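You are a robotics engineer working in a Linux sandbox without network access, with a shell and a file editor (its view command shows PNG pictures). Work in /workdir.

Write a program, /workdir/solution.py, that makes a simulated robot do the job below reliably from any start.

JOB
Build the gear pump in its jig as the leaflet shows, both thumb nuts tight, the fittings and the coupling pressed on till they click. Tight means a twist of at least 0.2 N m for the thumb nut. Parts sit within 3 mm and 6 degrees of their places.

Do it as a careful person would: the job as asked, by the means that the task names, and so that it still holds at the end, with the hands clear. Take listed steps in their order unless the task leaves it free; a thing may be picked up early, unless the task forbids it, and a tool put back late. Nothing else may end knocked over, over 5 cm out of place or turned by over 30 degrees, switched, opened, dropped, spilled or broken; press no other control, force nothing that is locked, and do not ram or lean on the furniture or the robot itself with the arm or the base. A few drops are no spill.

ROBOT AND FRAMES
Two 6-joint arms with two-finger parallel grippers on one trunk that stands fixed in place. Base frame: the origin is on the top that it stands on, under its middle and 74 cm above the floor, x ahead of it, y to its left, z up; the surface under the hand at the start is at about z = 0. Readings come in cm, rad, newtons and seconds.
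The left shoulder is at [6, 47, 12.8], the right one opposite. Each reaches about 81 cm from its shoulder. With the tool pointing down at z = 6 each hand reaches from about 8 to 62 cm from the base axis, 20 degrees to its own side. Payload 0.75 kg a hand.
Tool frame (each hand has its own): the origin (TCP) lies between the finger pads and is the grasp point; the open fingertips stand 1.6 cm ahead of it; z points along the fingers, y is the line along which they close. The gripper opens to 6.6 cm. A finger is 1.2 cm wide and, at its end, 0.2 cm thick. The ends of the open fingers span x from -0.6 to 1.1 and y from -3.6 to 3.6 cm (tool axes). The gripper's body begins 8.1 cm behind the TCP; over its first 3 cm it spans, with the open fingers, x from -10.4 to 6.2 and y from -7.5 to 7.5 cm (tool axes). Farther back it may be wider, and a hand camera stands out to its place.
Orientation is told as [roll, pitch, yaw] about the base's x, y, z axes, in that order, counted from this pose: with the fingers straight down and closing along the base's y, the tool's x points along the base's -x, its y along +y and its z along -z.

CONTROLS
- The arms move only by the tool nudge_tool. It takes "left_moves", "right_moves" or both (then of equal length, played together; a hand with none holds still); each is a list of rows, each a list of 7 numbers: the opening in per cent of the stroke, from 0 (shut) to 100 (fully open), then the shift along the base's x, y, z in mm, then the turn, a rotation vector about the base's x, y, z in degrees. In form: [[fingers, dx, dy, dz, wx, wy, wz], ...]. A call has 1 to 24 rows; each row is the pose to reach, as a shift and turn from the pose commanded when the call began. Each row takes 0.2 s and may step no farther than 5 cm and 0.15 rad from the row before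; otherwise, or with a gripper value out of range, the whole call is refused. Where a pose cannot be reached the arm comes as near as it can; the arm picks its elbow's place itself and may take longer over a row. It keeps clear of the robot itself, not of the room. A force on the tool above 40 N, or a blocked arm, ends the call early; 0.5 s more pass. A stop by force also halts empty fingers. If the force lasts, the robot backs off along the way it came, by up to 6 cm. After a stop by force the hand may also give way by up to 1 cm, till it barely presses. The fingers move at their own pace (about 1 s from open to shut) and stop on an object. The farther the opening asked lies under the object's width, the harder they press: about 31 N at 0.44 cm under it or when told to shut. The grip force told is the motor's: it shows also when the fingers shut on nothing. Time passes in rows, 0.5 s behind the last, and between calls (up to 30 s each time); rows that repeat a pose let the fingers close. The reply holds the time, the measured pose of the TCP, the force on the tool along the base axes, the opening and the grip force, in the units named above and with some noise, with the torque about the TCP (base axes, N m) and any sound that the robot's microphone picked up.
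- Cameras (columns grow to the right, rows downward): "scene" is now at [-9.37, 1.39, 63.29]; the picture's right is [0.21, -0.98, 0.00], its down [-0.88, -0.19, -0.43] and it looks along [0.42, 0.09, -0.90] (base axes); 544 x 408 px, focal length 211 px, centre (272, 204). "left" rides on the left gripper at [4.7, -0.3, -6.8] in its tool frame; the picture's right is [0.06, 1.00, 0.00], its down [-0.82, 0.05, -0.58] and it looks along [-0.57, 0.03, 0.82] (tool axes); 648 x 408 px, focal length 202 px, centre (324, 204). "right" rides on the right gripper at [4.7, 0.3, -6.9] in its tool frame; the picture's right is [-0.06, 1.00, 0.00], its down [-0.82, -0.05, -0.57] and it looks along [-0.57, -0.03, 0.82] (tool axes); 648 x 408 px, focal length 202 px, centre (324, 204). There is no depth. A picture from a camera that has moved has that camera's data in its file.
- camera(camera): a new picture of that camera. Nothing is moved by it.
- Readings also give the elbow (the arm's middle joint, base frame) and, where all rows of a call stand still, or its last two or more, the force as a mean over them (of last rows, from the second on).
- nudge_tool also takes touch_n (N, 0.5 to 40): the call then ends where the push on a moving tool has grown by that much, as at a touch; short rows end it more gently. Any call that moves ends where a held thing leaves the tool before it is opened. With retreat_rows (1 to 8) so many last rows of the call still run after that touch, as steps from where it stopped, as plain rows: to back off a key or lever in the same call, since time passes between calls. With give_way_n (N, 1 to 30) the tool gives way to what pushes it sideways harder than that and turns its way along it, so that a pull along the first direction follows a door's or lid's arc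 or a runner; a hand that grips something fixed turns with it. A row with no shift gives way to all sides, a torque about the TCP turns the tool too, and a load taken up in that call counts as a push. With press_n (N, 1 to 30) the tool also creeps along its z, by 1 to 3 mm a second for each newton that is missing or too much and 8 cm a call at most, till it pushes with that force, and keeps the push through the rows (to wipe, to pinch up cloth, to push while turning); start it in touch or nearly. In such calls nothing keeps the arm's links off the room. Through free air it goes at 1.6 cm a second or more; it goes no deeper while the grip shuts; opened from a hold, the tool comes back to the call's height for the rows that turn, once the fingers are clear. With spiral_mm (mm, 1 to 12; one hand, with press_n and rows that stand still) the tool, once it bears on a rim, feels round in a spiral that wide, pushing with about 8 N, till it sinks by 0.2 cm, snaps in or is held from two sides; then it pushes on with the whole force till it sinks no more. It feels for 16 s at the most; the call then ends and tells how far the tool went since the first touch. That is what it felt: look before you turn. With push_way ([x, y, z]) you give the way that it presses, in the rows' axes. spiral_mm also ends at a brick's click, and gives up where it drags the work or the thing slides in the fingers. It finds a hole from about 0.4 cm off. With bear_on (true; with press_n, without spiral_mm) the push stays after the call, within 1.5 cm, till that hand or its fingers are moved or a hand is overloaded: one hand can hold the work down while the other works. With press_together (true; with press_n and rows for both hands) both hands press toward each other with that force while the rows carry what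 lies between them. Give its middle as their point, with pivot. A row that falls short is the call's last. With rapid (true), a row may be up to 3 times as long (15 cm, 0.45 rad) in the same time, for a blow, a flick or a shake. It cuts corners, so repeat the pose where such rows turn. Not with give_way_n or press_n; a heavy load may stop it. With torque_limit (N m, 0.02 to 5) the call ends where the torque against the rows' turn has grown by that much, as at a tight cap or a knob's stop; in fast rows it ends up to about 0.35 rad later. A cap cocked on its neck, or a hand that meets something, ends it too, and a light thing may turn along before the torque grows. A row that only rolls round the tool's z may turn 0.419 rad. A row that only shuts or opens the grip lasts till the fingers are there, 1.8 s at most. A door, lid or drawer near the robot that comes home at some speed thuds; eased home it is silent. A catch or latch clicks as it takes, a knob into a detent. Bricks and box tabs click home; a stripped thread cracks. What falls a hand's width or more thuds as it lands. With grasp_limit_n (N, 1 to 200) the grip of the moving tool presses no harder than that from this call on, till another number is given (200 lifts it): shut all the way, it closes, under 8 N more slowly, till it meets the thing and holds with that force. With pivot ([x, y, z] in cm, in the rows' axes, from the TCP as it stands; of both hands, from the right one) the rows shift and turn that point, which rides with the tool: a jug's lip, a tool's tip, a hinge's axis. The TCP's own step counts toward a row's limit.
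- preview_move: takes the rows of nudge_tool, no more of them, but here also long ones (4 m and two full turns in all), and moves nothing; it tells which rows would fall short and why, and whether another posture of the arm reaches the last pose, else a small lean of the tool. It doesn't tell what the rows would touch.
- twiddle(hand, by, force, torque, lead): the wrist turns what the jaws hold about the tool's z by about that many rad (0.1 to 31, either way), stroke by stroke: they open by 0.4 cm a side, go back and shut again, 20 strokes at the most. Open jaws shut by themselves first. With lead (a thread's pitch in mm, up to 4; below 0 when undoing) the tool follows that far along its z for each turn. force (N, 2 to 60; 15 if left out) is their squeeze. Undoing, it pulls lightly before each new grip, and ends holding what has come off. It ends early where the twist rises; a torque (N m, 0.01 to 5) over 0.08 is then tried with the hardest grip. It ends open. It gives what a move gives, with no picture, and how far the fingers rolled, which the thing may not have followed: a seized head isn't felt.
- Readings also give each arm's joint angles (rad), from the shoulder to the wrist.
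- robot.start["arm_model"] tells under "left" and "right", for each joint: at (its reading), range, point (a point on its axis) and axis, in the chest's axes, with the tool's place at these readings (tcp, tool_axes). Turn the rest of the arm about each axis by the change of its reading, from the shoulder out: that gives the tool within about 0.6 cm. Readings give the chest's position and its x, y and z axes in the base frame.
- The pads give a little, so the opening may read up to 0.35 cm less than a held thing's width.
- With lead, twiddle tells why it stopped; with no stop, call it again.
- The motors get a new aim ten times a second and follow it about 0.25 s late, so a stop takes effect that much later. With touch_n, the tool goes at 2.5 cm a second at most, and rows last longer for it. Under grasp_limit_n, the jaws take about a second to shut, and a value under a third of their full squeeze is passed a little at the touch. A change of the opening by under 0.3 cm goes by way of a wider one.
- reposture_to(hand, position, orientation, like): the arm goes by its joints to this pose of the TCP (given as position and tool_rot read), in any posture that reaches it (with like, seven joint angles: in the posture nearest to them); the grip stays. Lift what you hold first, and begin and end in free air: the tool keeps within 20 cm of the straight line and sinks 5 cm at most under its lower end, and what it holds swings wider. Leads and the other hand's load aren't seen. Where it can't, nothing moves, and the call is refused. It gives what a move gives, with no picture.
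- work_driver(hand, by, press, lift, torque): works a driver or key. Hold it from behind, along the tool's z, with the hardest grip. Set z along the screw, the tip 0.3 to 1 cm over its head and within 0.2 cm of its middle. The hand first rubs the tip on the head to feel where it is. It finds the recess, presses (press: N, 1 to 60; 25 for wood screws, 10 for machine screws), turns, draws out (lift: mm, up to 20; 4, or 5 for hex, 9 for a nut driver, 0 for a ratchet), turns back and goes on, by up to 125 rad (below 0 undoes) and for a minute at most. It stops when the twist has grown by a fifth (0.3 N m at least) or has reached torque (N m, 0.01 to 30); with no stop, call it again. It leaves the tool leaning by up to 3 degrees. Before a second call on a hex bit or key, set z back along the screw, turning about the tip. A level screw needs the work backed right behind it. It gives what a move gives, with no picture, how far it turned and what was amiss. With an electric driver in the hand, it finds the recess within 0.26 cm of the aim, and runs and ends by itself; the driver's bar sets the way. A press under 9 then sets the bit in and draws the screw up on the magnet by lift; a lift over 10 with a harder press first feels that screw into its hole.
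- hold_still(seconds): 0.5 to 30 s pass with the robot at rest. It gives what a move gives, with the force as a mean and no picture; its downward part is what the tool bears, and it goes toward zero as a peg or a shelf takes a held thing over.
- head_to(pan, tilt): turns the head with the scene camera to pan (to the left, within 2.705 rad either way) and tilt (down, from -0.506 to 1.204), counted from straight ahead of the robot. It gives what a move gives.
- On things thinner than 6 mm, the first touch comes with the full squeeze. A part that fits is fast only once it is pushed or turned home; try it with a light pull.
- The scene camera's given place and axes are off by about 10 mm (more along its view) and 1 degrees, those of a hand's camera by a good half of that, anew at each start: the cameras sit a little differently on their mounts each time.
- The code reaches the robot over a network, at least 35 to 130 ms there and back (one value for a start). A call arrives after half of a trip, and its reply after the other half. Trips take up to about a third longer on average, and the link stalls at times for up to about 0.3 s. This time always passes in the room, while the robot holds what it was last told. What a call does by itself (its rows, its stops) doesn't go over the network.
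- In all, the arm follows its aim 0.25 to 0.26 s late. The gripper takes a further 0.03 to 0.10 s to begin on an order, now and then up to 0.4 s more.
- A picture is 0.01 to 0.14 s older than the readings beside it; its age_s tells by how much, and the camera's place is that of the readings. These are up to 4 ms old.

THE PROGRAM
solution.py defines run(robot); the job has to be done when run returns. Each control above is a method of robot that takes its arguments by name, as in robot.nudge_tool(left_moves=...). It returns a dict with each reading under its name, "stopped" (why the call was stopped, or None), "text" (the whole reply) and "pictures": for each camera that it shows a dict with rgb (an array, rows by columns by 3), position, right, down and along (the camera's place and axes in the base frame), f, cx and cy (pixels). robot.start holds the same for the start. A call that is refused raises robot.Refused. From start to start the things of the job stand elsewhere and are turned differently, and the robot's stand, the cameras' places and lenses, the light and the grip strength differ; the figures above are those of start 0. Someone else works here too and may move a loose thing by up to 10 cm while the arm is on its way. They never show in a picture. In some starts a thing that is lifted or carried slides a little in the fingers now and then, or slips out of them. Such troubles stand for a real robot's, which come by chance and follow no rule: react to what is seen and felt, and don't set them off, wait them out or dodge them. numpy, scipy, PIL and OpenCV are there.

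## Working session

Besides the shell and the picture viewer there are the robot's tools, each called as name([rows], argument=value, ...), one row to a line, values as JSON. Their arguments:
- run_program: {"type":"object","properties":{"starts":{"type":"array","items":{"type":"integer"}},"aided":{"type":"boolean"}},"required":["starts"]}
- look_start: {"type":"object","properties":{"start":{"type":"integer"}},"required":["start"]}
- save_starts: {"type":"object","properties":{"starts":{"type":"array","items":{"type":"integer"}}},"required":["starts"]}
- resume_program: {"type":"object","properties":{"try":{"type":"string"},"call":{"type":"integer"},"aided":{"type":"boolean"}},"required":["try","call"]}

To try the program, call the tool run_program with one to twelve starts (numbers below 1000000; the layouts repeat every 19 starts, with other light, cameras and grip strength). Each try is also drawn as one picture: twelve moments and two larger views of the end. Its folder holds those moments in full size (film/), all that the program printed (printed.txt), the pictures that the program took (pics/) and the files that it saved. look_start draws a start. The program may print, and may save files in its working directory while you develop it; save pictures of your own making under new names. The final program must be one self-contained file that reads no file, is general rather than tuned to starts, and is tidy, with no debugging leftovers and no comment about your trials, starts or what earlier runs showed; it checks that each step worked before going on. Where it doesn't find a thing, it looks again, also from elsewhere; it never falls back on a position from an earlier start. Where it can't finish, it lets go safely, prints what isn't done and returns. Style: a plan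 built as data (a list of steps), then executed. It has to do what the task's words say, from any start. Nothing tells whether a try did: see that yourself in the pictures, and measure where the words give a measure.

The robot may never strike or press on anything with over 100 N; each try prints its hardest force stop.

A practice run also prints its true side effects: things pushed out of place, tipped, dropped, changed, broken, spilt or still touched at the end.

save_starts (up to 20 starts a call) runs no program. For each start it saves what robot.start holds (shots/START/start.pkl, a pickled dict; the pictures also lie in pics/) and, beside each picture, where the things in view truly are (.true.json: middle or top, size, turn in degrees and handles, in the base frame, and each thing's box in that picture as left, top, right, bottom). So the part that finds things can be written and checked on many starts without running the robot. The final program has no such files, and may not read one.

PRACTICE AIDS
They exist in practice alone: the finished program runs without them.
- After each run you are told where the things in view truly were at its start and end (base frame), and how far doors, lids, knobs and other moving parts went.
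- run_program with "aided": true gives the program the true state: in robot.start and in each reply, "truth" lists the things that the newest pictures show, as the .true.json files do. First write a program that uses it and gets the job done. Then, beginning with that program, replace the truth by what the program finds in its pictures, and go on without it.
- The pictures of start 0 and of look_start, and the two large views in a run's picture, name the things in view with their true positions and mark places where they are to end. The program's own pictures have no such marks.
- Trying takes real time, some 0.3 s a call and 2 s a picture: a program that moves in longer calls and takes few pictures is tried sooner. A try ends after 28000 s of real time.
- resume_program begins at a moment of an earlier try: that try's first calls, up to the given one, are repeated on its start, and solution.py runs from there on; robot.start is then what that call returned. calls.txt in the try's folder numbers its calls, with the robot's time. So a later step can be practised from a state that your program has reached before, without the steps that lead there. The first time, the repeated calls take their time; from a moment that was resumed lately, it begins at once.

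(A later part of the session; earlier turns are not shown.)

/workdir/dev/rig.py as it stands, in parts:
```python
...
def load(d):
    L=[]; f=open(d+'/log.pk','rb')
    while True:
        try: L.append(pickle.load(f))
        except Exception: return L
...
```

View /workdir/tmp/a.png

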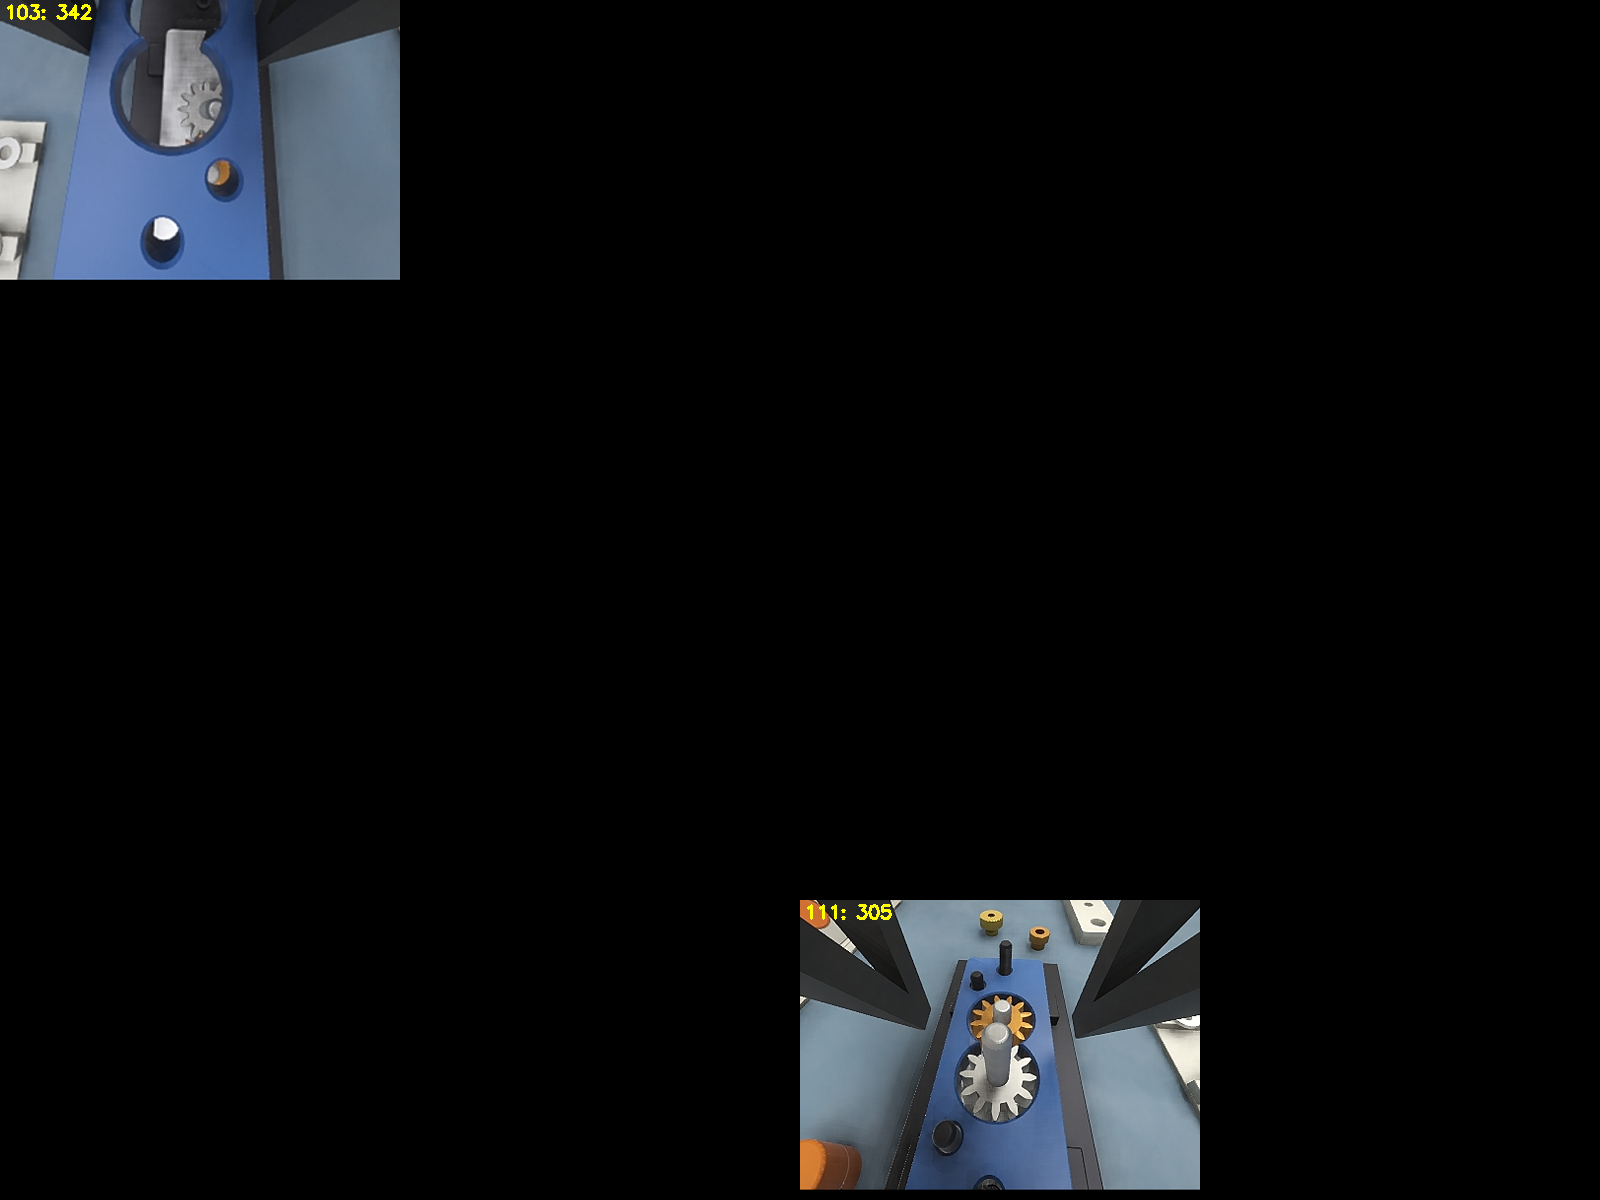

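```bash
cd /workdir && cat dev/src/b_vision.py
```

```text
# ---------------------------------------------------------------- pictures

def camera_pose(picture):
    u, _, vt = np.linalg.svd(np.array([picture["right"], picture["down"], picture["along"]], float).T)
    T = pose(picture["position"])
    T[:3, :3] = u @ vt
    return T


def ramp(values, low, high):
    return np.clip((values - low) / (high - low), 0, 1)


def unhidden(points, eye, things):
    """Which of the points show from eye past these (shape, pose) pairs."""
    clear, sights = np.ones(len(points), bool), unit(points - eye)
    for shape, T in things:
        local = carry(inv(T), np.r_[points, [eye]])
        for solid in shape.solids:
            toward = T[:3, :3] @ (solid.centre - local[-1])
            near = clear & ((sights @ toward) ** 2 > toward @ toward - (solid.radius + 0.1) ** 2)
            if near.any():
                clear[near] = ~solid.hides(local[:-1][near], local[-1], 0.04)
    return clear


class View:
    """A picture, the camera's pose, and the (shape, pose) pairs that may be in the way."""

    def __init__(self, picture, camera, blockers=(), usual_mat=None):
        self.picture, self.usual_mat = picture, usual_mat
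        self.rgb = np.asarray(picture["rgb"])
        self.size = self.rgb.shape[:2]
        self.focal = picture["f"]
        self.centre = np.array([picture["cx"], picture["cy"]]) - 0.5
        self.camera = camera
        self.blockers = list(blockers)

    @property
    @lru_cache(maxsize=4)
    def image(self):
        return cv2.GaussianBlur(self.rgb.astype(np.float32), (0, 0), 0.7)

    def mat(self):
        """The colour of the mat: of what is tinted as it usually is for this camera, or else as most of the bench is."""
        pixels = self.project(lattice(np.arange(0, 50, 0.5), np.arange(-40, 40, 0.5), [0]))
        column, row = np.unique(pixels[self.inside(pixels)].astype(int), axis=0).T
        colours = self.image[row, column] + 8
        colours = colours[colours[:, 1] > 50]
        usual = np.median(colours, 0) if self.usual_mat is None else self.usual_mat
        tints = np.log(colours / usual)
        colours = colours[np.abs(tints[:, 0] - tints[:, 2]) < 0.14]
        return np.median(colours, 0) if len(colours) > 30 else usual

    @cached_property
    def paints(self):
        """How much each pixel looks like each paint (up to 255), with the mat's colour as the measure."""
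        red, green, blue = np.moveaxis((self.image + 8) / self.mat() * [0.865, 1, 1.155], -1, 0).astype(np.float32)
        warmth, light = np.log(red / blue), np.log((red + green + blue) / 3)
        hue, warm = (green - blue) / np.maximum(red - blue, 1e-3) + green / red, ramp(warmth, 0.17, 0.45)
        grey = ramp(warmth, -0.21, -0.11) * (1 - warm)

        def tinted(low, high):
            return warm * ramp(hue, low - 0.09, low + 0.09) * ramp(hue, high + 0.09, high - 0.09)
        paints = {"blue": ramp(warmth, -0.42, -0.62), "red": tinted(0, 0.78), "orange": tinted(0.78, 1.16),
                  "bronze": tinted(1.13, 1.43), "brass": tinted(1.4, 2.1), "steel": grey * ramp(light, -0.6, -0.25),
                  "white": grey * ramp(light, 0.05, 0.35), "mat": ramp(np.abs(warmth + 0.29), 0.17, 0.08), "warm": warm,
                  "black": ramp(light, -0.45, -0.8) * (1 - warm) * ramp(warmth, -0.45, -0.3)}
        return {name: (255 * values).astype(np.uint8) for name, values in paints.items()}

    @cached_property
    def grain(self):
        """For each pixel, the way that the colour changes (as twice its angle); nearly 127 long from a faint edge on."""
        across, down = (cv2.Sobel(self.image, -1, *order, scale=1 / 8) for order in ((1, 0), (0, 1)))
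        grain = np.stack([(across ** 2 - down ** 2).sum(2), 2 * (across * down).sum(2)], -1)
        return np.rint(127 * grain / (norm(grain)[..., None] + FAINT ** 2)).astype(np.int8)

    def covered(self, things, margin):
        """The pixels that these (shape, pose) pairs cover, grown by a margin in pixels."""
        mask = np.zeros(self.size, np.uint8)
        for shape, T in things:
            for solid in shape.solids:
                local = carry(inv(self.camera) @ T, solid.corners)
                ahead, behind = local[local[:, 2] > 0.5], local[local[:, 2] <= 0.5]
                shares = (ahead[:, None, 2:] - 0.5) / (ahead[:, None, 2:] - behind[:, 2:])
                local = np.r_[ahead, (ahead[:, None] + shares * (behind - ahead[:, None])).reshape(-1, 3)]
                if len(local):
                    cv2.fillConvexPoly(mask, cv2.convexHull(np.rint(self.project(carry(self.camera, local))).astype(np.int32)), 1)
        return cv2.dilate(mask, np.ones((2 * margin + 1,) * 2, np.uint8)) > 0

    def overlook(self, things):
        """Take no more notice of the edges of these (shape, pose) pairs."""
        mask = np.ones(self.size, np.int8)
        for shape, T in things:
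            points, ways, _ = shape.outline(origin(inv(T) @ self.camera))
            pixels = self.project(carry(T, np.r_[points, points + shape.spacing / 2 * ways]))
            for pixel in np.rint(pixels[self.inside(pixels, 0)]).astype(int).tolist():
                cv2.circle(mask, pixel, 2, 0, -1)
        self.grain = self.grain * mask[..., None]
        return self

    def project(self, points):
        local = (points - origin(self.camera)) @ self.camera[:3, :3]
        return local[..., :2] / np.maximum(local[..., 2:], 0.1) * self.focal + self.centre

    def inside(self, pixels, border=4):
        column, row, (height, width) = pixels[..., 0], pixels[..., 1], self.size
        return (column > border) & (row > border) & (column < width - 1 - border) & (row < height - 1 - border)

    def sees(self, points, others=()):
        return self.inside(self.project(points)) & unhidden(points, origin(self.camera), [*self.blockers, *others])

    def read(self, image, pixels):
        """The image's nearest values at any array of pixels; 0 outside of it."""
        column, row = np.moveaxis(np.rint(pixels).astype(int), -1, 0)
        height, width = image.shape[:2]
        inside = self.inside(pixels, 0)
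        return image[row.clip(0, height - 1), column.clip(0, width - 1)] * (inside if image.ndim == 2 else inside[..., None])

    def trace(self, T, points, ways):
        """Edge points as pixels, with their outward normals and how much of their length shows."""
        pixels = self.project(carry(T, points))
        tangents = self.project(carry(T, points + 0.01 * ways)) - pixels
        lengths = norm(tangents)
        return pixels, unit(tangents)[..., ::-1] * [-1, 1], lengths / lengths.max(-1, keepdims=True).clip(1e-9)

    def match(self, shape, T, reach, others=()):
        """For each edge point in sight: the point, the nearest edge in the picture, its normal, strength and share."""
        points, ways, sides = shape.outline(origin(inv(T) @ self.camera))
        clear = self.sees(carry(T, points), others)
        points, ways, sides = points[clear], ways[clear], sides[clear]
        if not len(points):
            return points, np.zeros((0, 2)), np.zeros((0, 2)), np.zeros(0), np.zeros(0)
        pixels, normals, shares = self.trace(T, points, ways)
        steps = np.arange(-reach - 1, reach + 1.01, 0.5)
        grid = (pixels[:, None] + normals[:, None] * steps[:, None]).astype(np.float32)
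        profile = cv2.remap(self.image, grid[..., 0], grid[..., 1], cv2.INTER_CUBIC, borderMode=cv2.BORDER_REPLICATE)
        change = profile[:, 2:] - profile[:, :-2]
        slope = norm(change) * (change.sum(2) * sides[:, None] <= 0)
        middle, steps = slope[:, 1:-1], steps[2:-2]
        peaks = middle * (middle >= slope[:, :-2]) * (middle >= slope[:, 2:])
        rows, best = np.arange(len(points)), np.argmax(np.sqrt(peaks) * np.exp(-0.5 * (steps / reach) ** 2), 1)
        a, b, c = (slope[rows, best + k] for k in range(3))
        offsets = steps[best] + 0.5 * np.clip(0.5 * (a - c) / np.minimum(a - 2 * b + c, -1e-6), -1, 1)
        offsets += GLARE * change[rows, best + 1].sum(1) / np.maximum(b * 3 ** 0.5, 1e-6)
        return points, pixels + normals * offsets[:, None], normals, peaks[rows, best], shares


GLARE = 0.15        # pixels by which a light face seems to reach beyond its edge
SWELL = 0.2         # pixels by which all edges of a thing may seem to lie farther out or in
FAINT = 5.0         # the weakest change of colour per pixel that counts as an edge


@dataclass
class Fit:
    pose: np.ndarray
    covariance: np.ndarray
    information: np.ndarray     # what the edges alone tell of the pose
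    support: float              # the share of the edges in sight that were found in place
    count: int                  # how many edge points were in sight
    merit: float = 0.0          # how like the thing the pictures are: over 1 where it stands out well


def spread(shift, turn, axes=np.eye(4)):
    """The covariance of a pose, from standard deviations along and about the given axes."""
    return turned(np.diag(np.r_[np.broadcast_to(shift, 3), np.broadcast_to(turn, 3)] ** 2), axes)


def turned(covariance, T):
    """The covariance of a pose given in T's axes, in the axes that T is given in."""
    R = np.kron(np.eye(2), T[:3, :3])
    return R @ covariance @ R.T


def pivoted(covariance, T, point):
    """The covariance of the pose T, from that of its shift and turn about one of its points."""
    lever = np.eye(6)
    lever[:3, 3:] = np.cross(np.eye(3), T[:3, :3] @ point)
    return lever @ covariance @ lever.T


def best_of(fits):
    return max(fits, key=lambda found: found.merit)


def fit(views, shape, expected, covariance, start=None, reaches=(4, 3, 2, 1.5), others=()):
    """The pose near the expected one at which the shape's edges lie on those in the pictures."""
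    T, prior = expected if start is None else start, inv(covariance)
    for reach in reaches:
        matches = [view.match(shape, T, reach, others) for view in views]
        strength, lengths = (np.concatenate([match[k] for match in matches]) for k in (3, 4))
        swell = 0.0
        for scale in (reach / 2, reach / 3, reach / 4):
            misses, slopes = [], []
            for view, (points, pixels, normals, *_) in zip(views, matches):
                world = carry(T, points)
                local = carry(inv(view.camera), world)
                depth = np.maximum(local[:, 2:], 0.1)
                pull = np.c_[normals, -(normals * local[:, :2] / depth).sum(1)] * view.focal / depth
                pull = pull @ view.camera[:3, :3].T
                misses.append(((pixels - view.project(world)) * normals).sum(1))
                slopes.append(np.c_[pull, np.cross(world - origin(T), pull)])
            misses, slopes = np.concatenate(misses), np.concatenate(slopes)
            weights = (strength > FAINT) * np.minimum(strength / 20, 1) * lengths / (1 + ((misses - swell) / scale) ** 2) / 0.6 ** 2
            shares = weights / (weights.sum() + SWELL ** -2)
            weighted = (slopes - shares @ slopes).T * weights
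            information = weighted @ slopes
            step = np.linalg.solve(information + prior, weighted @ misses + prior @ gap(T, expected))
            T, swell = moved(T, step), shares @ (misses - slopes @ step)
    found = (strength > FAINT) & (np.abs(misses) < 0.7)
    return Fit(T, inv(information + prior), information, found @ lengths / max(lengths.sum(), 1e-9), len(found))


def climb(score, expected, covariance, count=400):
    """The pose that scores best, by ever narrower sampling round the expected one."""
    random, root = np.random.default_rng(0), np.linalg.cholesky(covariance)
    best = np.zeros((1, 6))
    for width, size in ((1.2, count), (0.5, count // 2), (0.25, 300), (0.12, 200), (0.06, 100)):
        draws = np.r_[best, best[random.integers(len(best), size=size)] + random.normal(size=(size, 6)) * width]
        scores = score(moved(expected, draws @ root.T)) - 0.004 * (draws ** 2).sum(1)
        best = draws[np.argsort(-scores)[:8]]
    return moved(expected, root @ best[0])


def contrast(view, shape, T, width, haze=30):
    """A score for poses near T: how far the edges with a known side show it, that many pixels out.

    Differences between shades that are darker than haze count for little.
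    """
    points, ways, sides = shape.outline(origin(inv(T) @ view.camera))
    chosen = np.flatnonzero(view.sees(carry(T, points)) & (sides != 0))
    chosen = chosen[::max(1, len(chosen) // 120)]
    points, ways, sides = points[chosen], ways[chosen], sides[chosen]
    light = cv2.GaussianBlur(np.log(view.image.sum(2) + haze), (0, 0), width / 2)

    def score(poses):
        pixels, normals, _ = view.trace(poses, points, ways)
        out = normals * width
        steps = (view.read(light, pixels - out) - view.read(light, pixels + out)) * view.inside(pixels, width + 1)
        return np.clip(steps * sides, -0.5, 0.5).sum(-1) / max(len(points), 1)
    return score


def likeness(view, kind, T, blur, others=()):
    """A score for poses near T: how well the picture's edges and paints agree with the kind's."""
    eye = origin(inv(T) @ view.camera)
    points, ways, _ = kind.shape.outline(eye)
    chosen = np.flatnonzero(view.sees(carry(T, points), others))
    shown = min(len(chosen) / max(0.3 * len(points), 1), 1)
    chosen = chosen[np.random.default_rng(0).permutation(len(chosen))[:90]]
    points, ways, grain = points[chosen], ways[chosen], cv2.GaussianBlur(view.grain / np.float32(127), (0, 0), blur)
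    marks = kind.silhouette(eye) if kind.marks and tilt(T) > 0.3 and kind.turns > 2 else kind.marks
    marks = [(paint, spots[view.sees(carry(T, spots), others)], weight) for paint, spots, weight in marks]

    def score(poses):
        total = np.zeros(len(poses))
        if len(points):
            pixels, normals, lengths = view.trace(poses, points, ways)
            doubled = np.stack([normals[..., 0] ** 2 - normals[..., 1] ** 2, 2 * normals[..., 0] * normals[..., 1]], -1)
            total += ((view.read(grain, pixels) * doubled).sum(-1) * lengths).sum(-1) / lengths.sum(-1)
        for paint, spots, weight in marks:
            if len(spots):
                painted = view.read(view.paints[paint], view.project(carry(poses, spots))).mean(-1) / 255
                total += (0.6 if weight > 0 else 0.3) * weight * painted
        return shown * total
    return score


def joint_likeness(views, kind, T, blur, others=()):
    scores = [likeness(view, kind, T, blur, others) for view in views]
    return lambda poses: np.mean([score(poses) for score in scores], 0)


def recognise(views, kind, expected, covariance, others=()):
    """Search for a thing round its expected pose. Returns its fit, with how like it the pictures are there."""
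    reach = np.sqrt(covariance[:3, :3].trace()) * views[0].focal / norm(origin(expected) - origin(views[0].camera))
    score = joint_likeness(views, kind, expected, np.clip(reach / 6, 1, 2.5), others)
    start = climb(score, expected, covariance, int(np.clip(150 * reach, 400, 2000)))
    found = fit(views, kind.shape, expected, covariance, start, (3, 2, 1.5), others)
    found.merit = joint_likeness(views, kind, found.pose, 0.8, others)(found.pose[None])[0]
    return found
```

```bash
cd /workdir && cat dev/src/f_finding.py
```

```text
# ---------------------------------------------------------------- finding things

CELL = 0.25
CELLS = lattice(np.arange(-8, 72, CELL), np.arange(-56, 56, CELL), [0]).reshape(320, 448, 3)
ROUGH = spread((0.6, 0.6, 0.15), (0.004, 0.004, 0.07))     # how well a chart tells a pose
LIKELY = 0.7                                                # the merit from which a thing counts as found
JITTER = spread(0.04, 0.002)                                # what one move adds to the doubt of a pose
NOTHING = Fit(pose(), ROUGH, ROUGH, 0, 0)
FAMILY = {"steel": 1, "white": 1, "red": 2, "orange": 2, "bronze": 2, "brass": 2, "warm": 2, "blue": 4, "black": 8, "mat": 16}
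EVERY_FAMILY = 31


class Chart:
    """Several views of the bench laid over each other, with what is known blanked out."""

    def __init__(self, views, furniture):
        self.views = views
        self.blanked = [view.covered(view.blockers + furniture, 4) * np.uint8(EVERY_FAMILY) for view in views]

    def blank(self, kind, T):
        """Where this thing shows, the pictures tell nothing more of its families of paints."""
        families = EVERY_FAMILY if kind is LEAFLET else sum({FAMILY["steel"]} | {FAMILY[paint] for paint, _, _ in kind.marks})
        for view, blanked in zip(self.views, self.blanked):
            margin = 1 + int(0.5 * view.focal / norm(origin(T) - origin(view.camera)))
            blanked[view.covered([(kind.shape, T)], min(margin, 8))] |= families

    def layer(self, paint, z, slack):
        """How much of a paint shows at each cell of that height, or within slack cells of it."""
        total, weights = 0.0, 0.04
        for view, blanked in zip(self.views, self.blanked):
            back, clear = inv(view.camera), (blanked & FAMILY[paint]) == 0
            plane = np.c_[back[:3, 1] * CELL, back[:3, 0] * CELL, carry(back, CELLS[0, :1] + z * Z)[0]]
            warp = np.array([[view.focal, 0, view.centre[0]], [0, view.focal, view.centre[1]], [0, 0, 1]]) @ plane
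            weight, values = (cv2.warpPerspective(np.float32(image), warp, CELLS.shape[1::-1], flags=cv2.INTER_LINEAR | cv2.WARP_INVERSE_MAP)
                              for image in (clear, view.paints[paint] * clear))
            sight = origin(view.camera) - z * Z - CELLS[::4, ::4]
            sharpness = (sight @ view.camera[:3, 2] < -1) * np.clip(sight[..., 2] * 600 / norm(sight) ** 3, 0, 1)
            weight *= cv2.resize(sharpness, CELLS.shape[1::-1])
            total, weights = total + weight * cv2.dilate(values, np.ones((2 * slack + 1,) * 2)), weights + weight
        return total / weights / 255

    def spots(self, kind, allowed, count=4):
        """The few poses on the allowed cells at which the paints tell best of a standing thing of this kind."""
        slight, stride, edge = kind.shape.corners[:, 0].max() < 0.7, 1 if kind.turns > 2 else 2, 100
        layers = [np.pad(self.layer(paint, spots[0, 2], int(slight and weight > 0)), edge) for paint, spots, weight in kind.marks]
        angles = [0.0] if kind.turns > 2 else np.radians(np.arange(0, 360 / kind.turns, 4))
        cells, allowed = CELLS[::stride, ::stride], allowed[::stride, ::stride]
        scores = np.zeros((len(angles), *allowed.shape), np.float32)
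        for angle, sheet in zip(angles, scores):
            for layer, (_, spots, weight) in zip(layers, kind.marks):
                for row, column in np.rint(carry(about(Z, angle), spots)[:, :2] / CELL).astype(int) + edge:
                    sheet += weight / len(spots) * layer[row:row + CELLS.shape[0]:stride, column:column + CELLS.shape[1]:stride]
        best = (cv2.blur(scores[0], (3, 3)) if slight else scores.max(0)) * allowed
        least, poses = max(0.5 * best.max(), 0.15), []
        while len(poses) < count and best.max() > least:
            row, column = np.unravel_index(np.argmax(best), best.shape)
            poses.append(pose(cells[row, column], angles[np.argmax(scores[:, row, column])] * Z))
            best *= norm(cells - cells[row, column]) > max(kind.radius, 2.5)
        return poses


def cells_of(shape, T, margin, z):
    """The cells that lie within margin of a shape at that height."""
    cells = norm(CELLS - origin(T) * [1, 1, 0]) < norm(shape.corners).max() + 1
    cells[cells] = shape.distance(carry(inv(T), CELLS[cells] + z * Z)) < margin
    return cells


def best_views(views, kind, T, others):
    """The few views that show a thing at this pose largest and most whole."""
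    points = carry(T, kind.shape.corners[::1 + len(kind.shape.corners) // 24])
    return sorted(views, key=lambda view: view.sees(points, others).mean() ** 2 / norm(origin(T) - origin(view.camera)))[-4:]


def height_at(relief, points):
    row, column = np.moveaxis(np.rint((points - CELLS[0, 0])[..., :2] / CELL).astype(int), -1, 0)
    return relief[row.clip(0, len(relief) - 1), column.clip(0, len(relief[0]) - 1)]


class Finder(Bench):

    def overview(self, pan=0.0):
        """A picture from the head, with both arms out of the way."""
        for arm in self.arms:
            self.park(arm)
        self.robot.head_to(pan=pan, tilt=1.1)
        picture = self.robot.camera(camera="scene")["pictures"]["scene"]
        return View(picture, camera_pose(picture))

    def floor(self):
        """The cells on which a loose thing may stand."""
        free = (CELLS[..., 0] > -6) & (CELLS[..., 0] < 62) & (np.abs(CELLS[..., 1]) < 50)
        for shape, T in self.furniture + [(thing.kind.shape, thing.pose) for thing in self.things if thing.kind.height > 10]:
            free &= ~cells_of(shape, T, -0.3, 1.0)
        return free & ~cells_of(JIG, self.jig, 0, 2.0)

    def rough_out(self, scene):
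        """Find the jig and the leaflet in the head's picture."""
        poses = Chart([scene], self.furniture).spots(STAND, self.floor() & (np.abs(CELLS[..., 1]) < 30), 1)
        if not poses:
            raise Trouble("the jig is not to be seen")
        self.jig = poses[0] @ about(Z, wrapped(heading(poses[0]), np.pi) - heading(poses[0]))
        self.take_stock([scene], [LEAFLET])

    def true_up(self, scene):
        """Correct the head camera's pose by the jig, whose place the hands have measured."""
        covariance = spread(1.0, 0.015)
        start = climb(contrast(scene, JIG, self.jig, 2), self.jig, covariance, count=1000)
        found = fit([scene], JIG, self.jig, covariance, start, (3, 2, 1.5))
        if found.support > 0.5:
            scene.camera = self.jig @ inv(found.pose) @ scene.camera
        return scene

    def chart(self, views):
        """A chart of these views without the things that are known."""
        chart = Chart(views, self.furniture)
        for kind, T in [(STAND, self.jig)] + [(thing.kind, thing.pose) for thing in self.things]:
            chart.blank(kind, T)
        return chart

    def homes(self, kind):
        """The empty places on the holders that things of this kind are kept on."""
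        holder, places = HOLDERS.get(kind, (None, []))
        poses = [thing.pose @ pose(place) for thing in self.things if thing.kind is holder for place in places]
        return [T for T in poses if all(norm(origin(T) - origin(thing.pose)) > 1 for thing in self.things)]

    def guesses(self, kind, T):
        """The poses that a standing thing may have that is roughly at T."""
        poses = [T @ about(Z, angle) for angle in {1: (0, np.pi), 2: (0, np.pi / 2), 12: TOOTH * np.arange(3) / 3}.get(kind.turns, [0])]
        if JIG.distance(origin(inv(self.jig) @ T) + 0.4 * Z) < 0.8 and T[2, 3] < 0.3:
            poses += [pose(PLATE_TOP * Z) @ each for each in poses]
        return poses

    def standing(self, chart, kind):
        """The best fit of a thing of this kind that stands upright on the chart."""
        tall, others, fits = kind.height > 10, self.obstacles(), [NOTHING]
        doubt = spread((1.5, 1.5, 0.05), (0.004, 0.004, 0.07)) if tall else ROUGH
        for T in self.homes(kind) or chart.spots(kind, CELLS[..., 0] > self.jig[0, 3] if tall else self.floor()):
            views = best_views(chart.views, kind, T, others)
            fits += [recognise(views, kind, guess, doubt, others) for guess in self.guesses(kind, T)]
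        waist = kind.shape.corners * [0.7, 0.7, 0] + kind.middle
        return best_of(found for found in fits if found is NOTHING or clearance(found.pose, waist, [(JIG, self.jig)]) > -0.1)

    def take_stock(self, views, kinds):
        """Find a standing thing for each of these kinds. Returns the kinds for which the views show none."""
        chart, missing = self.chart(views), []
        for kind in kinds:
            found = self.standing(chart, kind)
            if found.merit > LIKELY * (0.6 if kind.turns == 12 else 1):
                self.things.append(Thing(kind, found.pose, ROUGH))
                chart.blank(kind, found.pose)
            else:
                missing.append(kind)
        return missing

    def survey(self):
        """Get to know the bench; if that goes amiss, begin anew with the head turned."""
        for pan in (0.0, 0.2, -0.2, 0.1):
            try:
                return self.explore(self.overview(pan))
            except (Trouble, self.robot.Refused) as error:
                print(f"Looking over the bench: {error}.")
        raise Missing("the bench could not be made out")

    def explore(self, scene):
        """Calibrate both arms and find what stands on the bench."""
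        self.things, self.sightings, views = [], [], []
        self.rough_out(scene)
        for arm in self.arms:
            views += [(arm, view) for view in self.calibrate(arm)]
        views = self.sweep(self.floor(), [arm.place(view) for arm, view in views], 12)
        self.things = []
        for kind in self.take_stock(views + [self.true_up(scene)], STOCK):
            if kind.width:
                with suppress(Missing):
                    self.search(kind)

    def measure(self, view, thing):
        """Refine a standing thing's pose by this view."""
        rough, others = thing.doubt is ROUGH, self.obstacles(thing)
        found = best_of(recognise([view], thing.kind, T, thing.doubt + JITTER, others) for T in (self.guesses(thing.kind, thing.pose) if rough else [thing.pose]))
        shift = norm(gap(thing.pose, found.pose)[:2])
        if found.merit < (0.75 if rough else 0.45) or (shift > 0.8 and not rough):
            raise Lost(thing)
        thing.pose, thing.doubt = found.pose, found.covariance

    def sweep(self, cells, views, looks):
        """Add pictures from the hands to the views till these cells are well seen."""
        spots = CELLS[::12, ::12][cells[::12, ::12]]

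        def sharpness(cameras, lens):
            local = carry(inv(cameras), spots)
            heights = origin(cameras)[..., 2:]
            seen = lens.read(~lens.covered(lens.blockers, 4), lens.project(carry(lens.camera, local))) * (local[..., 2] > 1)
            return seen * np.minimum(heights * 800 / norm(local) ** 3, 1)

        options = []
        for arm in self.arms:
            joints = self.vantages(arm, self.random.choice(spots, 500) + self.random.uniform((-12, -12, 15), (12, 12, 24), (500, 3)))
            options.append((joints, sharpness(arm.tool_at(joints) @ arm.mount, arm.field())))
        seen, chosen = sum((sharpness(view.camera, view) for view in views), np.zeros(len(spots))), []
        for _ in range(looks):
            gains = [(np.exp(-seen) * (1 - np.exp(-gain))).sum(-1) for _, gain in options]
            side = np.argmax([gain.max(initial=0) for gain in gains])
            if len(gains[side]):
                joints, gain = options[side]
                chosen.append((side, joints[np.argmax(gains[side])]))
                seen = seen + gain[np.argmax(gains[side])]
        return views + [self.look_from(self.arms[side], joints) for side, joints in sorted(chosen, key=lambda pair: (pair[0], pair[1][5]))]

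    # ------------------------------------------------------------ things gone astray

    def close_ups(self, place, size, height):
        """Three pictures of a place from near by but above that height, from sides as unlike as can be had."""
        places = place * [1, 1, 0] + self.random.uniform((-14, -14, max(height + 4, 8)), (14, 14, 20), (3000, 3))
        marks, options = circle(size, place[2] + 0.5, place, 8), []
        for arm in self.arms:
            joints = self.vantages(arm, places, marks, 3.0)
            eyes = origin(arm.tool_at(joints) @ arm.mount)
            hidden = ~unhidden(eyes, place + Z, self.obstacles())
            sights, chosen = unit(eyes - place), []
            merit = sights[:, 2] - 0.05 * norm(eyes - place) - hidden
            for _ in range(min(3, len(joints))):
                unlike = np.min([norm(sights - sights[index]) for index in chosen] + [np.full(len(joints), 0.9)], 0)
                chosen.append(np.argmax(merit + 1.5 * unlike))
            options.append(((merit[chosen] + 3).sum(), arm, joints[chosen]))
        _, arm, chosen = max(options, key=lambda option: option[0])
        return [self.look_from(arm, joints) for joints in sorted(chosen, key=lambda joints: joints[5])]

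    def relief(self):
        """For each cell, the top of what is known to stand on it."""
        heights = np.zeros(CELLS.shape[:2])
        for shape, T in self.obstacles()[len(self.furniture):]:
            near = norm(CELLS - origin(T) * [1, 1, 0]) < norm(shape.corners).max()
            for solid in shape.solids:
                over = solid.hides(carry(inv(T), CELLS[near] - Z), origin(inv(T) @ pose(origin(T) + 1000 * Z)), 0)
                heights[near] = np.maximum(heights[near], over * carry(T, solid.corners)[:, 2].max())
        return heights

    def inspect(self, kind, place, span, likely):
        """The best fit of a thing of this kind within span of a place, however it lies, or in one of the likely poses."""
        relief, others, corners = self.relief(), self.obstacles(), kind.shape.corners
        skin = np.r_[corners, corners * [1, 1, 0] + kind.middle, corners * [0.5, 0.5, 1]]
        views = self.close_ups(place * [1, 1, 0] + Z * height_at(relief, place), min(span / 2 + kind.radius, 5), kind.height)
        if not views:
            return NOTHING
        views = [view.overlook(others) for view in views]
        spots, guesses = place * [1, 1, 0] + lattice(*[np.arange(-span, span + 0.1, 0.25)] * 2, [0]), []
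        for T in kind.attitudes():
            points = carry(T, skin)
            lifts = (height_at(relief, spots[:, None] + points) - points[:, 2]).max(1)
            raised = lifts > 0.1 - points[:, 2].min()
            poses = pose(np.r_[spots - points[:, 2].min() * Z, spots[raised] + np.outer(lifts[raised], Z)]) @ T
            scores = joint_likeness(views, kind, pose(place * [1, 1, 0] + np.median(lifts) * Z) @ T, 2.0)(poses)
            scores -= 0.5 * np.maximum(-clearance(poses, skin[::7], others, 0.1) - 0.4, 0)
            guesses.append((scores.max(), poses[np.argmax(scores)]))
        likely = [T for T in [*likely, *self.homes(kind)] if norm((origin(T) - place)[:2]) < span + 2]
        fits = []
        for T in [T for _, T in sorted(guesses, key=lambda guess: -guess[0])[:6]] + likely:
            rough = recognise(views, kind, T, pivoted(spread(0.25, 0.15), T, kind.middle), others).pose
            fits += [recognise(views, kind, each, pivoted(spread(0.08, 0.05), each, kind.middle), others)
                     for each in ([rough] if kind.flips or kind.turns < 12 else [rough, rough @ kind.flip])]
        for found in fits:
            middle = carry(found.pose, kind.middle[None])[0]
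            if all(norm((middle - origin(T))[:2]) > 1 for T in likely):
                depth = -min(clearance(found.pose, skin, others), carry(found.pose, skin)[:, 2].min())
                found.merit -= 1.5 * max(depth - 0.2, 0)
            found.merit -= 0.1 * sum(other is kind and norm(middle - spot) < 1.5 for other, spot in self.letdowns)
        return max(fits, key=lambda found: found.merit + 0.1 * np.log1p(found.support * found.count))

    def recount(self, views, cells):
        """Find anew the loose things that stand on these cells; one that is not found keeps its place."""
        for thing in sorted(self.things, key=lambda thing: STOCK.index(thing.kind)):
            if not thing.fitted and tilt(thing.pose) < 0.1 and height_at(cells, origin(thing.pose)):
                self.things.remove(thing)
                if self.take_stock(views, [thing.kind]):
                    self.things.append(thing)

    def leads(self, kind, last):
        """Places worth a close look for a thing of this kind, each with the span to search, from near its last place to all over."""
        floor = self.floor()
        rounds = [(floor, 16)] * 2
        if last is not None:
            rounds.insert(0, (floor & (norm((CELLS - last)[..., :2]) < 15), 6))
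            yield last, 3.0
        for cells, looks in rounds:
            views = self.sweep(cells, [], looks) + ([self.true_up(self.overview())] if cells is floor else [])
            self.recount(views, cells)
            chart = self.chart(views)
            found = self.standing(chart, kind)
            places = [origin(T) for T in [found.pose] * int(found.merit > 0.5) + chart.spots(kind.blot(), cells, 3)]
            yield from ((place, 2.0) for index, place in enumerate(places) if not index or norm((place - places[0])[:2]) > 1.5)
            yield from ((place, 5.0) for place in carry(self.jig, lattice([0], (0, -7, 7), [0]))
                        if cells is floor or norm((place - last)[:2]) < 15)

    def search(self, kind, last=None, likely=()):
        """Find a thing of this kind that is not among the known ones."""
        found = NOTHING
        for count, (place, span) in enumerate(self.leads(kind, last)):
            found = best_of([found, self.inspect(kind, place, span, likely)])
            if found.merit > 0.95 - 0.025 * count:
                break
        if found.merit < 0.6:
            raise Missing(f"the {kind.name} is nowhere to be seen")
        T = found.pose @ kind.flip if kind.flips and tilt(found.pose) > np.pi / 2 else found.pose
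        self.things.append(Thing(kind, T, found.covariance + JITTER))
        return self.things[-1]
```

```bash
cd /workdir && cat > dev/inner.py <<'EOF'
"""For each run of a batch: the picture taken when the housing has been let go. usage: BATCH starts..."""
import sys,glob,cv2,numpy as np,os,json
batch=sys.argv[1]; ims=[]
no=lambda f:int(os.path.basename(f).split('_')[0])
for k in sys.argv[2:]:
    fs=[f for f in sorted(glob.glob(f'/workdir/runs/{batch}_start{k}/pics/*.png'),key=no) if 'scene' not in f][40:]
    area=[]
    for f in fs:
        im=cv2.imread(f).astype(np.float32); j=json.load(open(f[:-4]+'.json'))
        blue=(im[...,0]>1.9*im[...,2]+8)&(im[...,0]>1.4*im[...,1])
        area.append(blue.sum()*(j['position'][2]>10.5))
    area=np.array(area); held=np.flatnonzero(area>0.55*np.sort(area)[-3])
    i=held[-1]
    for f in fs[i:i+2]:
        im=cv2.resize(cv2.imread(f)[::-1,::-1][70:370,124:524],(400,300)); cv2.putText(im,f'{k}: {no(f)}',(4,18),0,0.6,(0,255,255),2); ims.append(im)
while len(ims)%4: ims.append(ims[0]*0)
cv2.imwrite('/workdir/tmp/a.png',np.vstack([np.hstack(ims[i:i+4]) for i in range(0,len(ims),4)]))
EOF
./py dev/inner.py 041 103 104 105 106 107 108 109 111; grep -hE "CHECK|check" runs/040_start96/dbg.txt | head -20; cat dev/harness.py | head -120
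```

```text
  #26 c101 check idler axle [-0.3 -0.3 0.1 -0.0 -0.3 -0.0] n57 merit 0.89 err [-0.4 -1.4 -0.2] tilt 0/0
  #27 c101 check idler axle [-0.2 -0.6 0.1 0.1 -0.6 -0.0] n54 merit 0.87 err [-0.3 -1.1 -1.1] tilt 1/0
  #34 c134 check dowel [-0.4 0.3 -0.6 0.0 -0.3 0.0] n37 merit 1.15 err [-1.4 0.4 -0.6] tilt 1/0
  #35 c134 check dowel [-0.6 0.2 -0.6 -0.1 -0.4 -0.0] n35 merit 1.13 err [-0.9 0.3 -1.7] tilt 1/0
  #42 c169 check dowel [0.1 -0.3 -0.3 0.1 0.0 0.0] n38 merit 1.49 err [0.2 -0.2 0.5] tilt 1/0
  #43 c169 check dowel [-0.5 -0.4 -0.3 0.2 -0.3 -0.0] n36 merit 1.50 err [0.0 0.3 -0.8] tilt 1/0
  #52 c202 check drive gear [-0.1 -0.6 -0.2 0.0 0.2 -0.2] n158 merit 0.77 err [-1.0 1.0 -0.0] tilt 0/0
  #53 c202 check drive gear [-0.4 -0.2 -0.2 -0.4 0.3 -0.2] n158 merit 0.77 err [-0.9 0.9 -0.6] tilt 0/0
  #64 c243 check idler gear [0.1 -1.0 0.2 -0.1 -0.3 -0.3] n113 merit 0.90 err [-0.4 0.8 -0.1] tilt 0/0
  #65 c243 check idler gear [-0.0 -0.2 -0.1 -0.3 -0.1 -0.1] n113 merit 0.88 err [-0.2 0.8 -0.2] tilt 1/0
  #73 c280 check housing [0.6 -0.8 0.6 -0.5 0.2 0.2] n252 merit 1.42 err [0.1 0.1 0.0] tilt 0/0
  #74 c280 check housing [0.1 -0.4 0.3 -0.9 0.5 -0.1] n254 merit 1.42 err [0.1 0.1 -0.0] tilt 0/0
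  #82 c320 check cover [0.7 -1.2 0.2 -0.1 -0.2 0.1] n246 merit 1.44 err [-0.0 0.2 0.0] tilt 0/0
  #83 c320 check cover [0.0 0.2 -0.2 0.5 -0.4 0.0] n244 merit 1.43 err [-0.0 0.2 0.0] tilt 0/0
  #90 c350 check washer [0.0 -0.3 0.3 0.2 -0.1 -0.0] n52 merit 0.98 err [-0.8 0.6 -0.1] tilt 0/0
  #91 c350 check washer [-1.0 1.0 -1.3 0.4 0.0 -0.0] n54 merit 0.99 err [-1.7 2.0 3.5] tilt 1/0
  #98 c381 check washer [0.9 -0.6 0.0 -0.4 -0.0 0.0] n51 merit 1.04 err [-0.2 -0.4 -0.6] tilt 0/0
  #99 c381 check washer [-0.4 -2.2 -1.2 -0.4 0.1 -0.0] n52 merit 0.99 err [-0.6 -1.0 0.8] tilt 1/0
  #106 c421 check bush [0.1 -0.2 0.0 -1.4 -1.7 0.0] n76 merit 1.28 err [-0.2 1.1 0.6] tilt 2/0
  #107 c421 check bush [-0.6 1.3 0.8 -0.7 -0.5 -0.0] n58 merit 1.18 err [-0.1 1.1 0.1] tilt 1/0
"""Development harness: logging, checkpoints, overlays."""
import sys,os,pickle,time,traceback,resource; sys.path.insert(0,'/workdir/dev')
os.environ.setdefault('OPENBLAS_NUM_THREADS','1')
import pump, rig
from pump import *
from rig import say
cv2.setNumThreads(1)
PINCH=np.array([0.3,0,1.55])
MM=np.array([10,10,10,57.3,57.3,57.3])
def f(v): return '['+' '.join('%.1f'%x for x in np.ravel(v))+']'
KINDS={'idler axle':AXLE,'dowel':DOWEL,'drive gear':DRIVE_GEAR,'idler gear':IDLER_GEAR,'gear housing':HOUSING,'pump cover':COVER,'small washer':WASHER,'flanged bush':BUSH,'thumb nut':NUT,'inlet fitting':INLET,'outlet fitting':OUTLET,'drive coupling':COUPLING,'shaft block':SHAFT_BLOCK,'fitting block':FITTING_BLOCK,'ribbed rest':REST}
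NAME={id(k.shape):k.name for k in KINDS.values()}
class S: robot=None; nfit=0; draw=True; b=None; quiet=0; views=None; seen={}
def overlay(v,shape,T,label,others=(),pad=10):
    S.nfit+=1
    pts=shape.outline(origin(inv(T)@v.camera))[0]; w=carry(T,pts); px=v.project(w); ok=v.sees(w,others)
    ins=v.inside(px)
    if not ins.any() or not S.draw: return
    lo,hi=px[ins].min(0),px[ins].max(0); u=np.round((lo+hi)/2); r=int(max(hi-lo)*.6)+pad
    im=cv2.resize(cv2.getRectSubPix(v.rgb[:,:,::-1].copy(),(2*r,2*r),tuple(u+.5)),(380,380),interpolation=cv2.INTER_CUBIC)
    for q,o in zip(px,ok): cv2.circle(im,tuple(np.round(((q-u-.5+r)*190/r-.5)).astype(int).tolist()),1 if o else 0,(0,255,0) if o else (0,0,255),-1)
    im=im[::-1,::-1].copy(); cv2.putText(im,f'{S.nfit} '+label,(4,16),0,0.55,(0,255,255),1); os.makedirs('fits',exist_ok=True); cv2.imwrite('fits/%03d.jpg'%S.nfit,im,[1,92])
def wrap(cls,name,after,before=None):
    g=getattr(cls,name)
    def w(*a,**k):
        if before: before(*a,**k)
        r=g(*a,**k); after(r,*a,**k); return r
    setattr(cls,name,w)
def base_true():
    if not hasattr(S,'base'):
        ts=[t for t in getattr(S.robot,'seen',{}).values() if t['name']=='pump base']
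        if not ts: return origin(S.b.jig)
        S.base=np.array(ts[0]['centre'])
    return S.base
def vs(kind,T):
    """Believed against true."""
    c=carry(T,kind.middle[None])[0]+(base_true()-origin(S.b.jig))*[1,1,0]
    ts=[t for t in getattr(S.robot,'now',[]) if KINDS.get(t['name']) is kind]
    if not ts: return 'true ?'
    t=min(ts,key=lambda t:norm(c-t['centre']))
    return f"err {f(10*(c-t['centre']))} tilt {57.3*tilt(T):.0f}/{t['tilt']}"
def install(robot):
    S.robot=robot
    wrap(Bench,'__init__',lambda r,b,*a: setattr(S,'b',b))
    def onfit(r,views,shape,expected,cov,start=None,reaches=None,others=()):
        if sys._getframe(2).f_code.co_name=='recognise': return
        n=NAME.get(id(shape),'jig' if shape.solids else 'fingers')
        overlay(views[-1],shape,r.pose,f'{n} {r.support:.2f}',others)
        say(f'  #{S.nfit} c{robot.n} fit {n} {f(gap(expected,r.pose)*MM)} sup {r.support:.2f} n{r.count}')
    def onrec(r,views,kind,expected,cov,others=()):
        S.fits=S.fits[-5:]+[r]
        if S.quiet: return
        overlay(views[-1],kind.shape,r.pose,f'{kind.name} {r.merit:.2f}',others)
        who=sys._getframe(2); who=(who.f_back if who.f_code.co_name=='<genexpr>' else who); who=(who.f_back if who.f_code.co_name=='best_of' else who).f_code.co_name
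        say(f'  #{S.nfit} c{robot.n} {who} {kind.name} {f(gap(expected,r.pose)*MM)} n{r.count} merit {r.merit:.2f} {vs(kind,r.pose)}')
    wrap(pump,'fit',onfit); wrap(pump,'recognise',onrec)
    wrap(Finder,'close_ups',lambda r,*a: setattr(S,'views',r))
    def pregauge(b,arm,*a): S.quiet=1; S.before=(arm.load.pose.copy(),arm.load.doubt.copy()); S.looks=[]; S.fits=[]
    def ongauge(r,b,arm,joints,play=.35):
        S.quiet=0; t=arm.load; v=S.looks[-1][0]
        overlay(v,t.kind.shape,t.pose,f'{t.kind.name} gauge {r}')
        say(f'  #{S.nfit} c{robot.n} GAUGE {t.kind.name} {"SLID" if r[1] else "firm" if r[0] else "STRANGE"} {f(gap(S.before[0],t.pose)*MM)} merits {" ".join("%.2f"%x.merit for x in S.fits[-3:])} before {vs(t.kind,arm.tool@S.before[0])} after {vs(t.kind,arm.tool@t.pose)}')
        os.makedirs('gauge',exist_ok=True)
        open(f'gauge/{robot.n}.pk','wb').write(pickled(dict(n=robot.n,k=t.kind,before=S.before,after=t.pose,mount=arm.mount,opening=arm.opening,play=play,jig=b.jig,down=-arm.tool_at(joints)[2,:3],
            looks=[(dict(rgb=v.rgb,f=v.focal,cx=v.centre[0]+.5,cy=v.centre[1]+.5),T,tr) for v,T,tr in S.looks])))
    S.looks=[]; S.fits=[]
    wrap(Handler,'gauge',ongauge,pregauge)
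    wrap(Arm,'look',lambda v,a: S.looks.append((v,a.tool,getattr(robot,'now',[]))) or S.looks.__delitem__(slice(0,-3)))
    def prestock(b,*a): S.quiet=1
    def onstock(r,b,chart,kind):
        S.quiet=0; say(f'  c{robot.n} stands {kind.name} {f(origin(r.pose))} merit {r.merit:.2f} {vs(kind,r.pose) if r.merit else ""}')
    wrap(Finder,'standing',onstock,prestock)
    def oninspect(r,b,kind,place,span,likely):
        S.quiet=0
        for v in S.views: overlay(v,kind.shape,r.pose,f'{kind.name} {r.merit:.2f}',b.obstacles(),30)
        say(f'  #{S.nfit} c{robot.n} INSPECT {kind.name} at {f(place)} -> {f(origin(r.pose))} merit {r.merit:.2f} sup {r.support:.2f} n{r.count} {vs(kind,r.pose)} cpu {time.process_time():.0f}')
    def preinspect(b,*a):
        S.quiet=1; S.last=pickled((b,a))
    wrap(Finder,'inspect',oninspect,preinspect)
    def onups(r,b,*a):
        os.makedirs('insp',exist_ok=True)
        open(f'insp/{robot.n}.pk','wb').write(pickled((S.last,[(dict(rgb=v.rgb,f=v.focal,cx=v.centre[0]+.5,cy=v.centre[1]+.5),v.camera,v.blockers) for v in r],getattr(robot,'now',[]))))
    wrap(Finder,'close_ups',onups)
    wrap(Arm,'settle',lambda r,a,*x,**k: say(f'  c{robot.n} settle {f(r*MM)}'))
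    wrap(Arm,'line',lambda r,a,goal,*x,**k: (not r) and say(f'  c{robot.n} line {f(gap(goal@pose(PINCH),a.tool@pose(PINCH))*MM)} z {origin(a.tool@pose(PINCH))[2]:.2f} F {f(a.reply[a.side+"_wrist_force"])} w {a.opening} CUT'))
    wrap(Arm,'set_opening',lambda r,a,w,**k: w==0 and say(f'  c{robot.n} shut -> {a.opening} {a.reply[a.side+"_finger_force"]}N'))
    wrap(Builder,'accept',lambda r,b,thing,step: b.offset(thing,step)[0]<1.5 and (say('  accept',r,'%.2f %.2f'%b.offset(thing,step)),tell(b,thing.kind)))
    wrap(Builder,'screw_on',lambda r,b,arm,step: say('  SCREWED',r,'%.1f'%b.turned,arm.heard))
    def ontight(r,b,arm): say('  TIGHTEN',r,' '.join('%.3f:%.2f'%x for x in S.tw)); S.tw=None
    S.tw=None
    wrap(Builder,'tighten',ontight,lambda b,arm: setattr(S,'tw',[(arm.joints[5],arm.reply[arm.side+'_ft_torque'][2])]))
    wrap(Arm,'shove',lambda r,a,c: S.tw and S.tw.append((a.joints[5],a.reply[a.side+'_ft_torque'][2])))
    wrap(Builder,'regrip',lambda r,b,arm,nut: say('  REGRIP pinch-nut',f(10*(carry(arm.tool,NUT.pinch[None])[0]-origin(nut.pose)-NUT.grip*Z)),'turned %.1f'%b.turned,f(arm.reply[arm.side+'_wrist_force'])))
    wrap(Builder,'start_thread',lambda r,b,arm,target: say(f'  c{robot.n} THREAD',r,f(10*origin((arm.tool-target)@S.held))),lambda b,arm,target: setattr(S,'held',arm.load.pose))
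    wrap(Builder,'press_home',lambda r,b,arm: say('  PRESSED',r,arm.heard,f(arm.reply[arm.side+'_wrist_force'])))
    def ontake(r,a,reply):
        extra={k:v for k,v in reply.items() if not k.startswith(('left_','right_','chest','head','right joints','left joints')) and not k.startswith('stopped in') and k not in('t','text','pictures','truth','arm_model','stops so far') and v}
        if extra: say(f'  c{robot.n} !',str(extra)[:170])
    wrap(Arm,'take',ontake)
    def onhold(h,b,thing,*a,**k):
        if sys._getframe(2).f_code.co_name in('grasp','attempt'): say('  hold',thing.kind.name,f(origin(h.start)),'->',f(origin(h.goal)),h.arm and h.arm.side,round(float(h.strain),1),'leans',round(float(180-57.3*tilt(h.take))),round(float(180-57.3*tilt(h.put))),'yaws',round(float(57.3*heading(h.take))),round(float(57.3*heading(h.put))))
    wrap(Handler,'best_hold',onhold); wrap(Handler,'next_hold',onhold)
    wrap(Arm,'lower',lambda r,a,goal,p,*x,**k: say(f'  c{robot.n} lower {f(gap(goal@pose(p),a.tool@pose(p))*MM)} z {origin(a.tool@pose(p))[2]:.2f} F {f(a.reply[a.side+"_wrist_force"])} w {a.opening}'))

    wrap(Builder,'carry_out',lambda *a: None,lambda b,step: save(b,f'{PLAN.index(step) if step in PLAN else "?"} {step.kind.name}'))
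    def onrecover(b,step,trouble):
        S.quiet=0; say(f'TROUBLE c{robot.n}',trouble); save(b,'recover')
        if not isinstance(trouble,Trouble): say(''.join(traceback.format_exception(trouble)))
    wrap(Builder,'recover',lambda *a: None,onrecover)
    wrap(Builder,'stand_down',lambda r,b: (robot.camera(camera='scene'),save(b,'end'),say('rss',resource.getrusage(0).ru_maxrss//1000)))
    for name in('survey','carry_out'):
        def guard(g):
            def w(*a):
                try: return g(*a)
                except Exception: say('FATAL',traceback.format_exc()); raise
            return w
        setattr(Builder,name,guard(getattr(Builder,name)))
class Saver(pickle.Pickler):
    def persistent_id(s,o):
        if o is S.robot: return 'robot'
```

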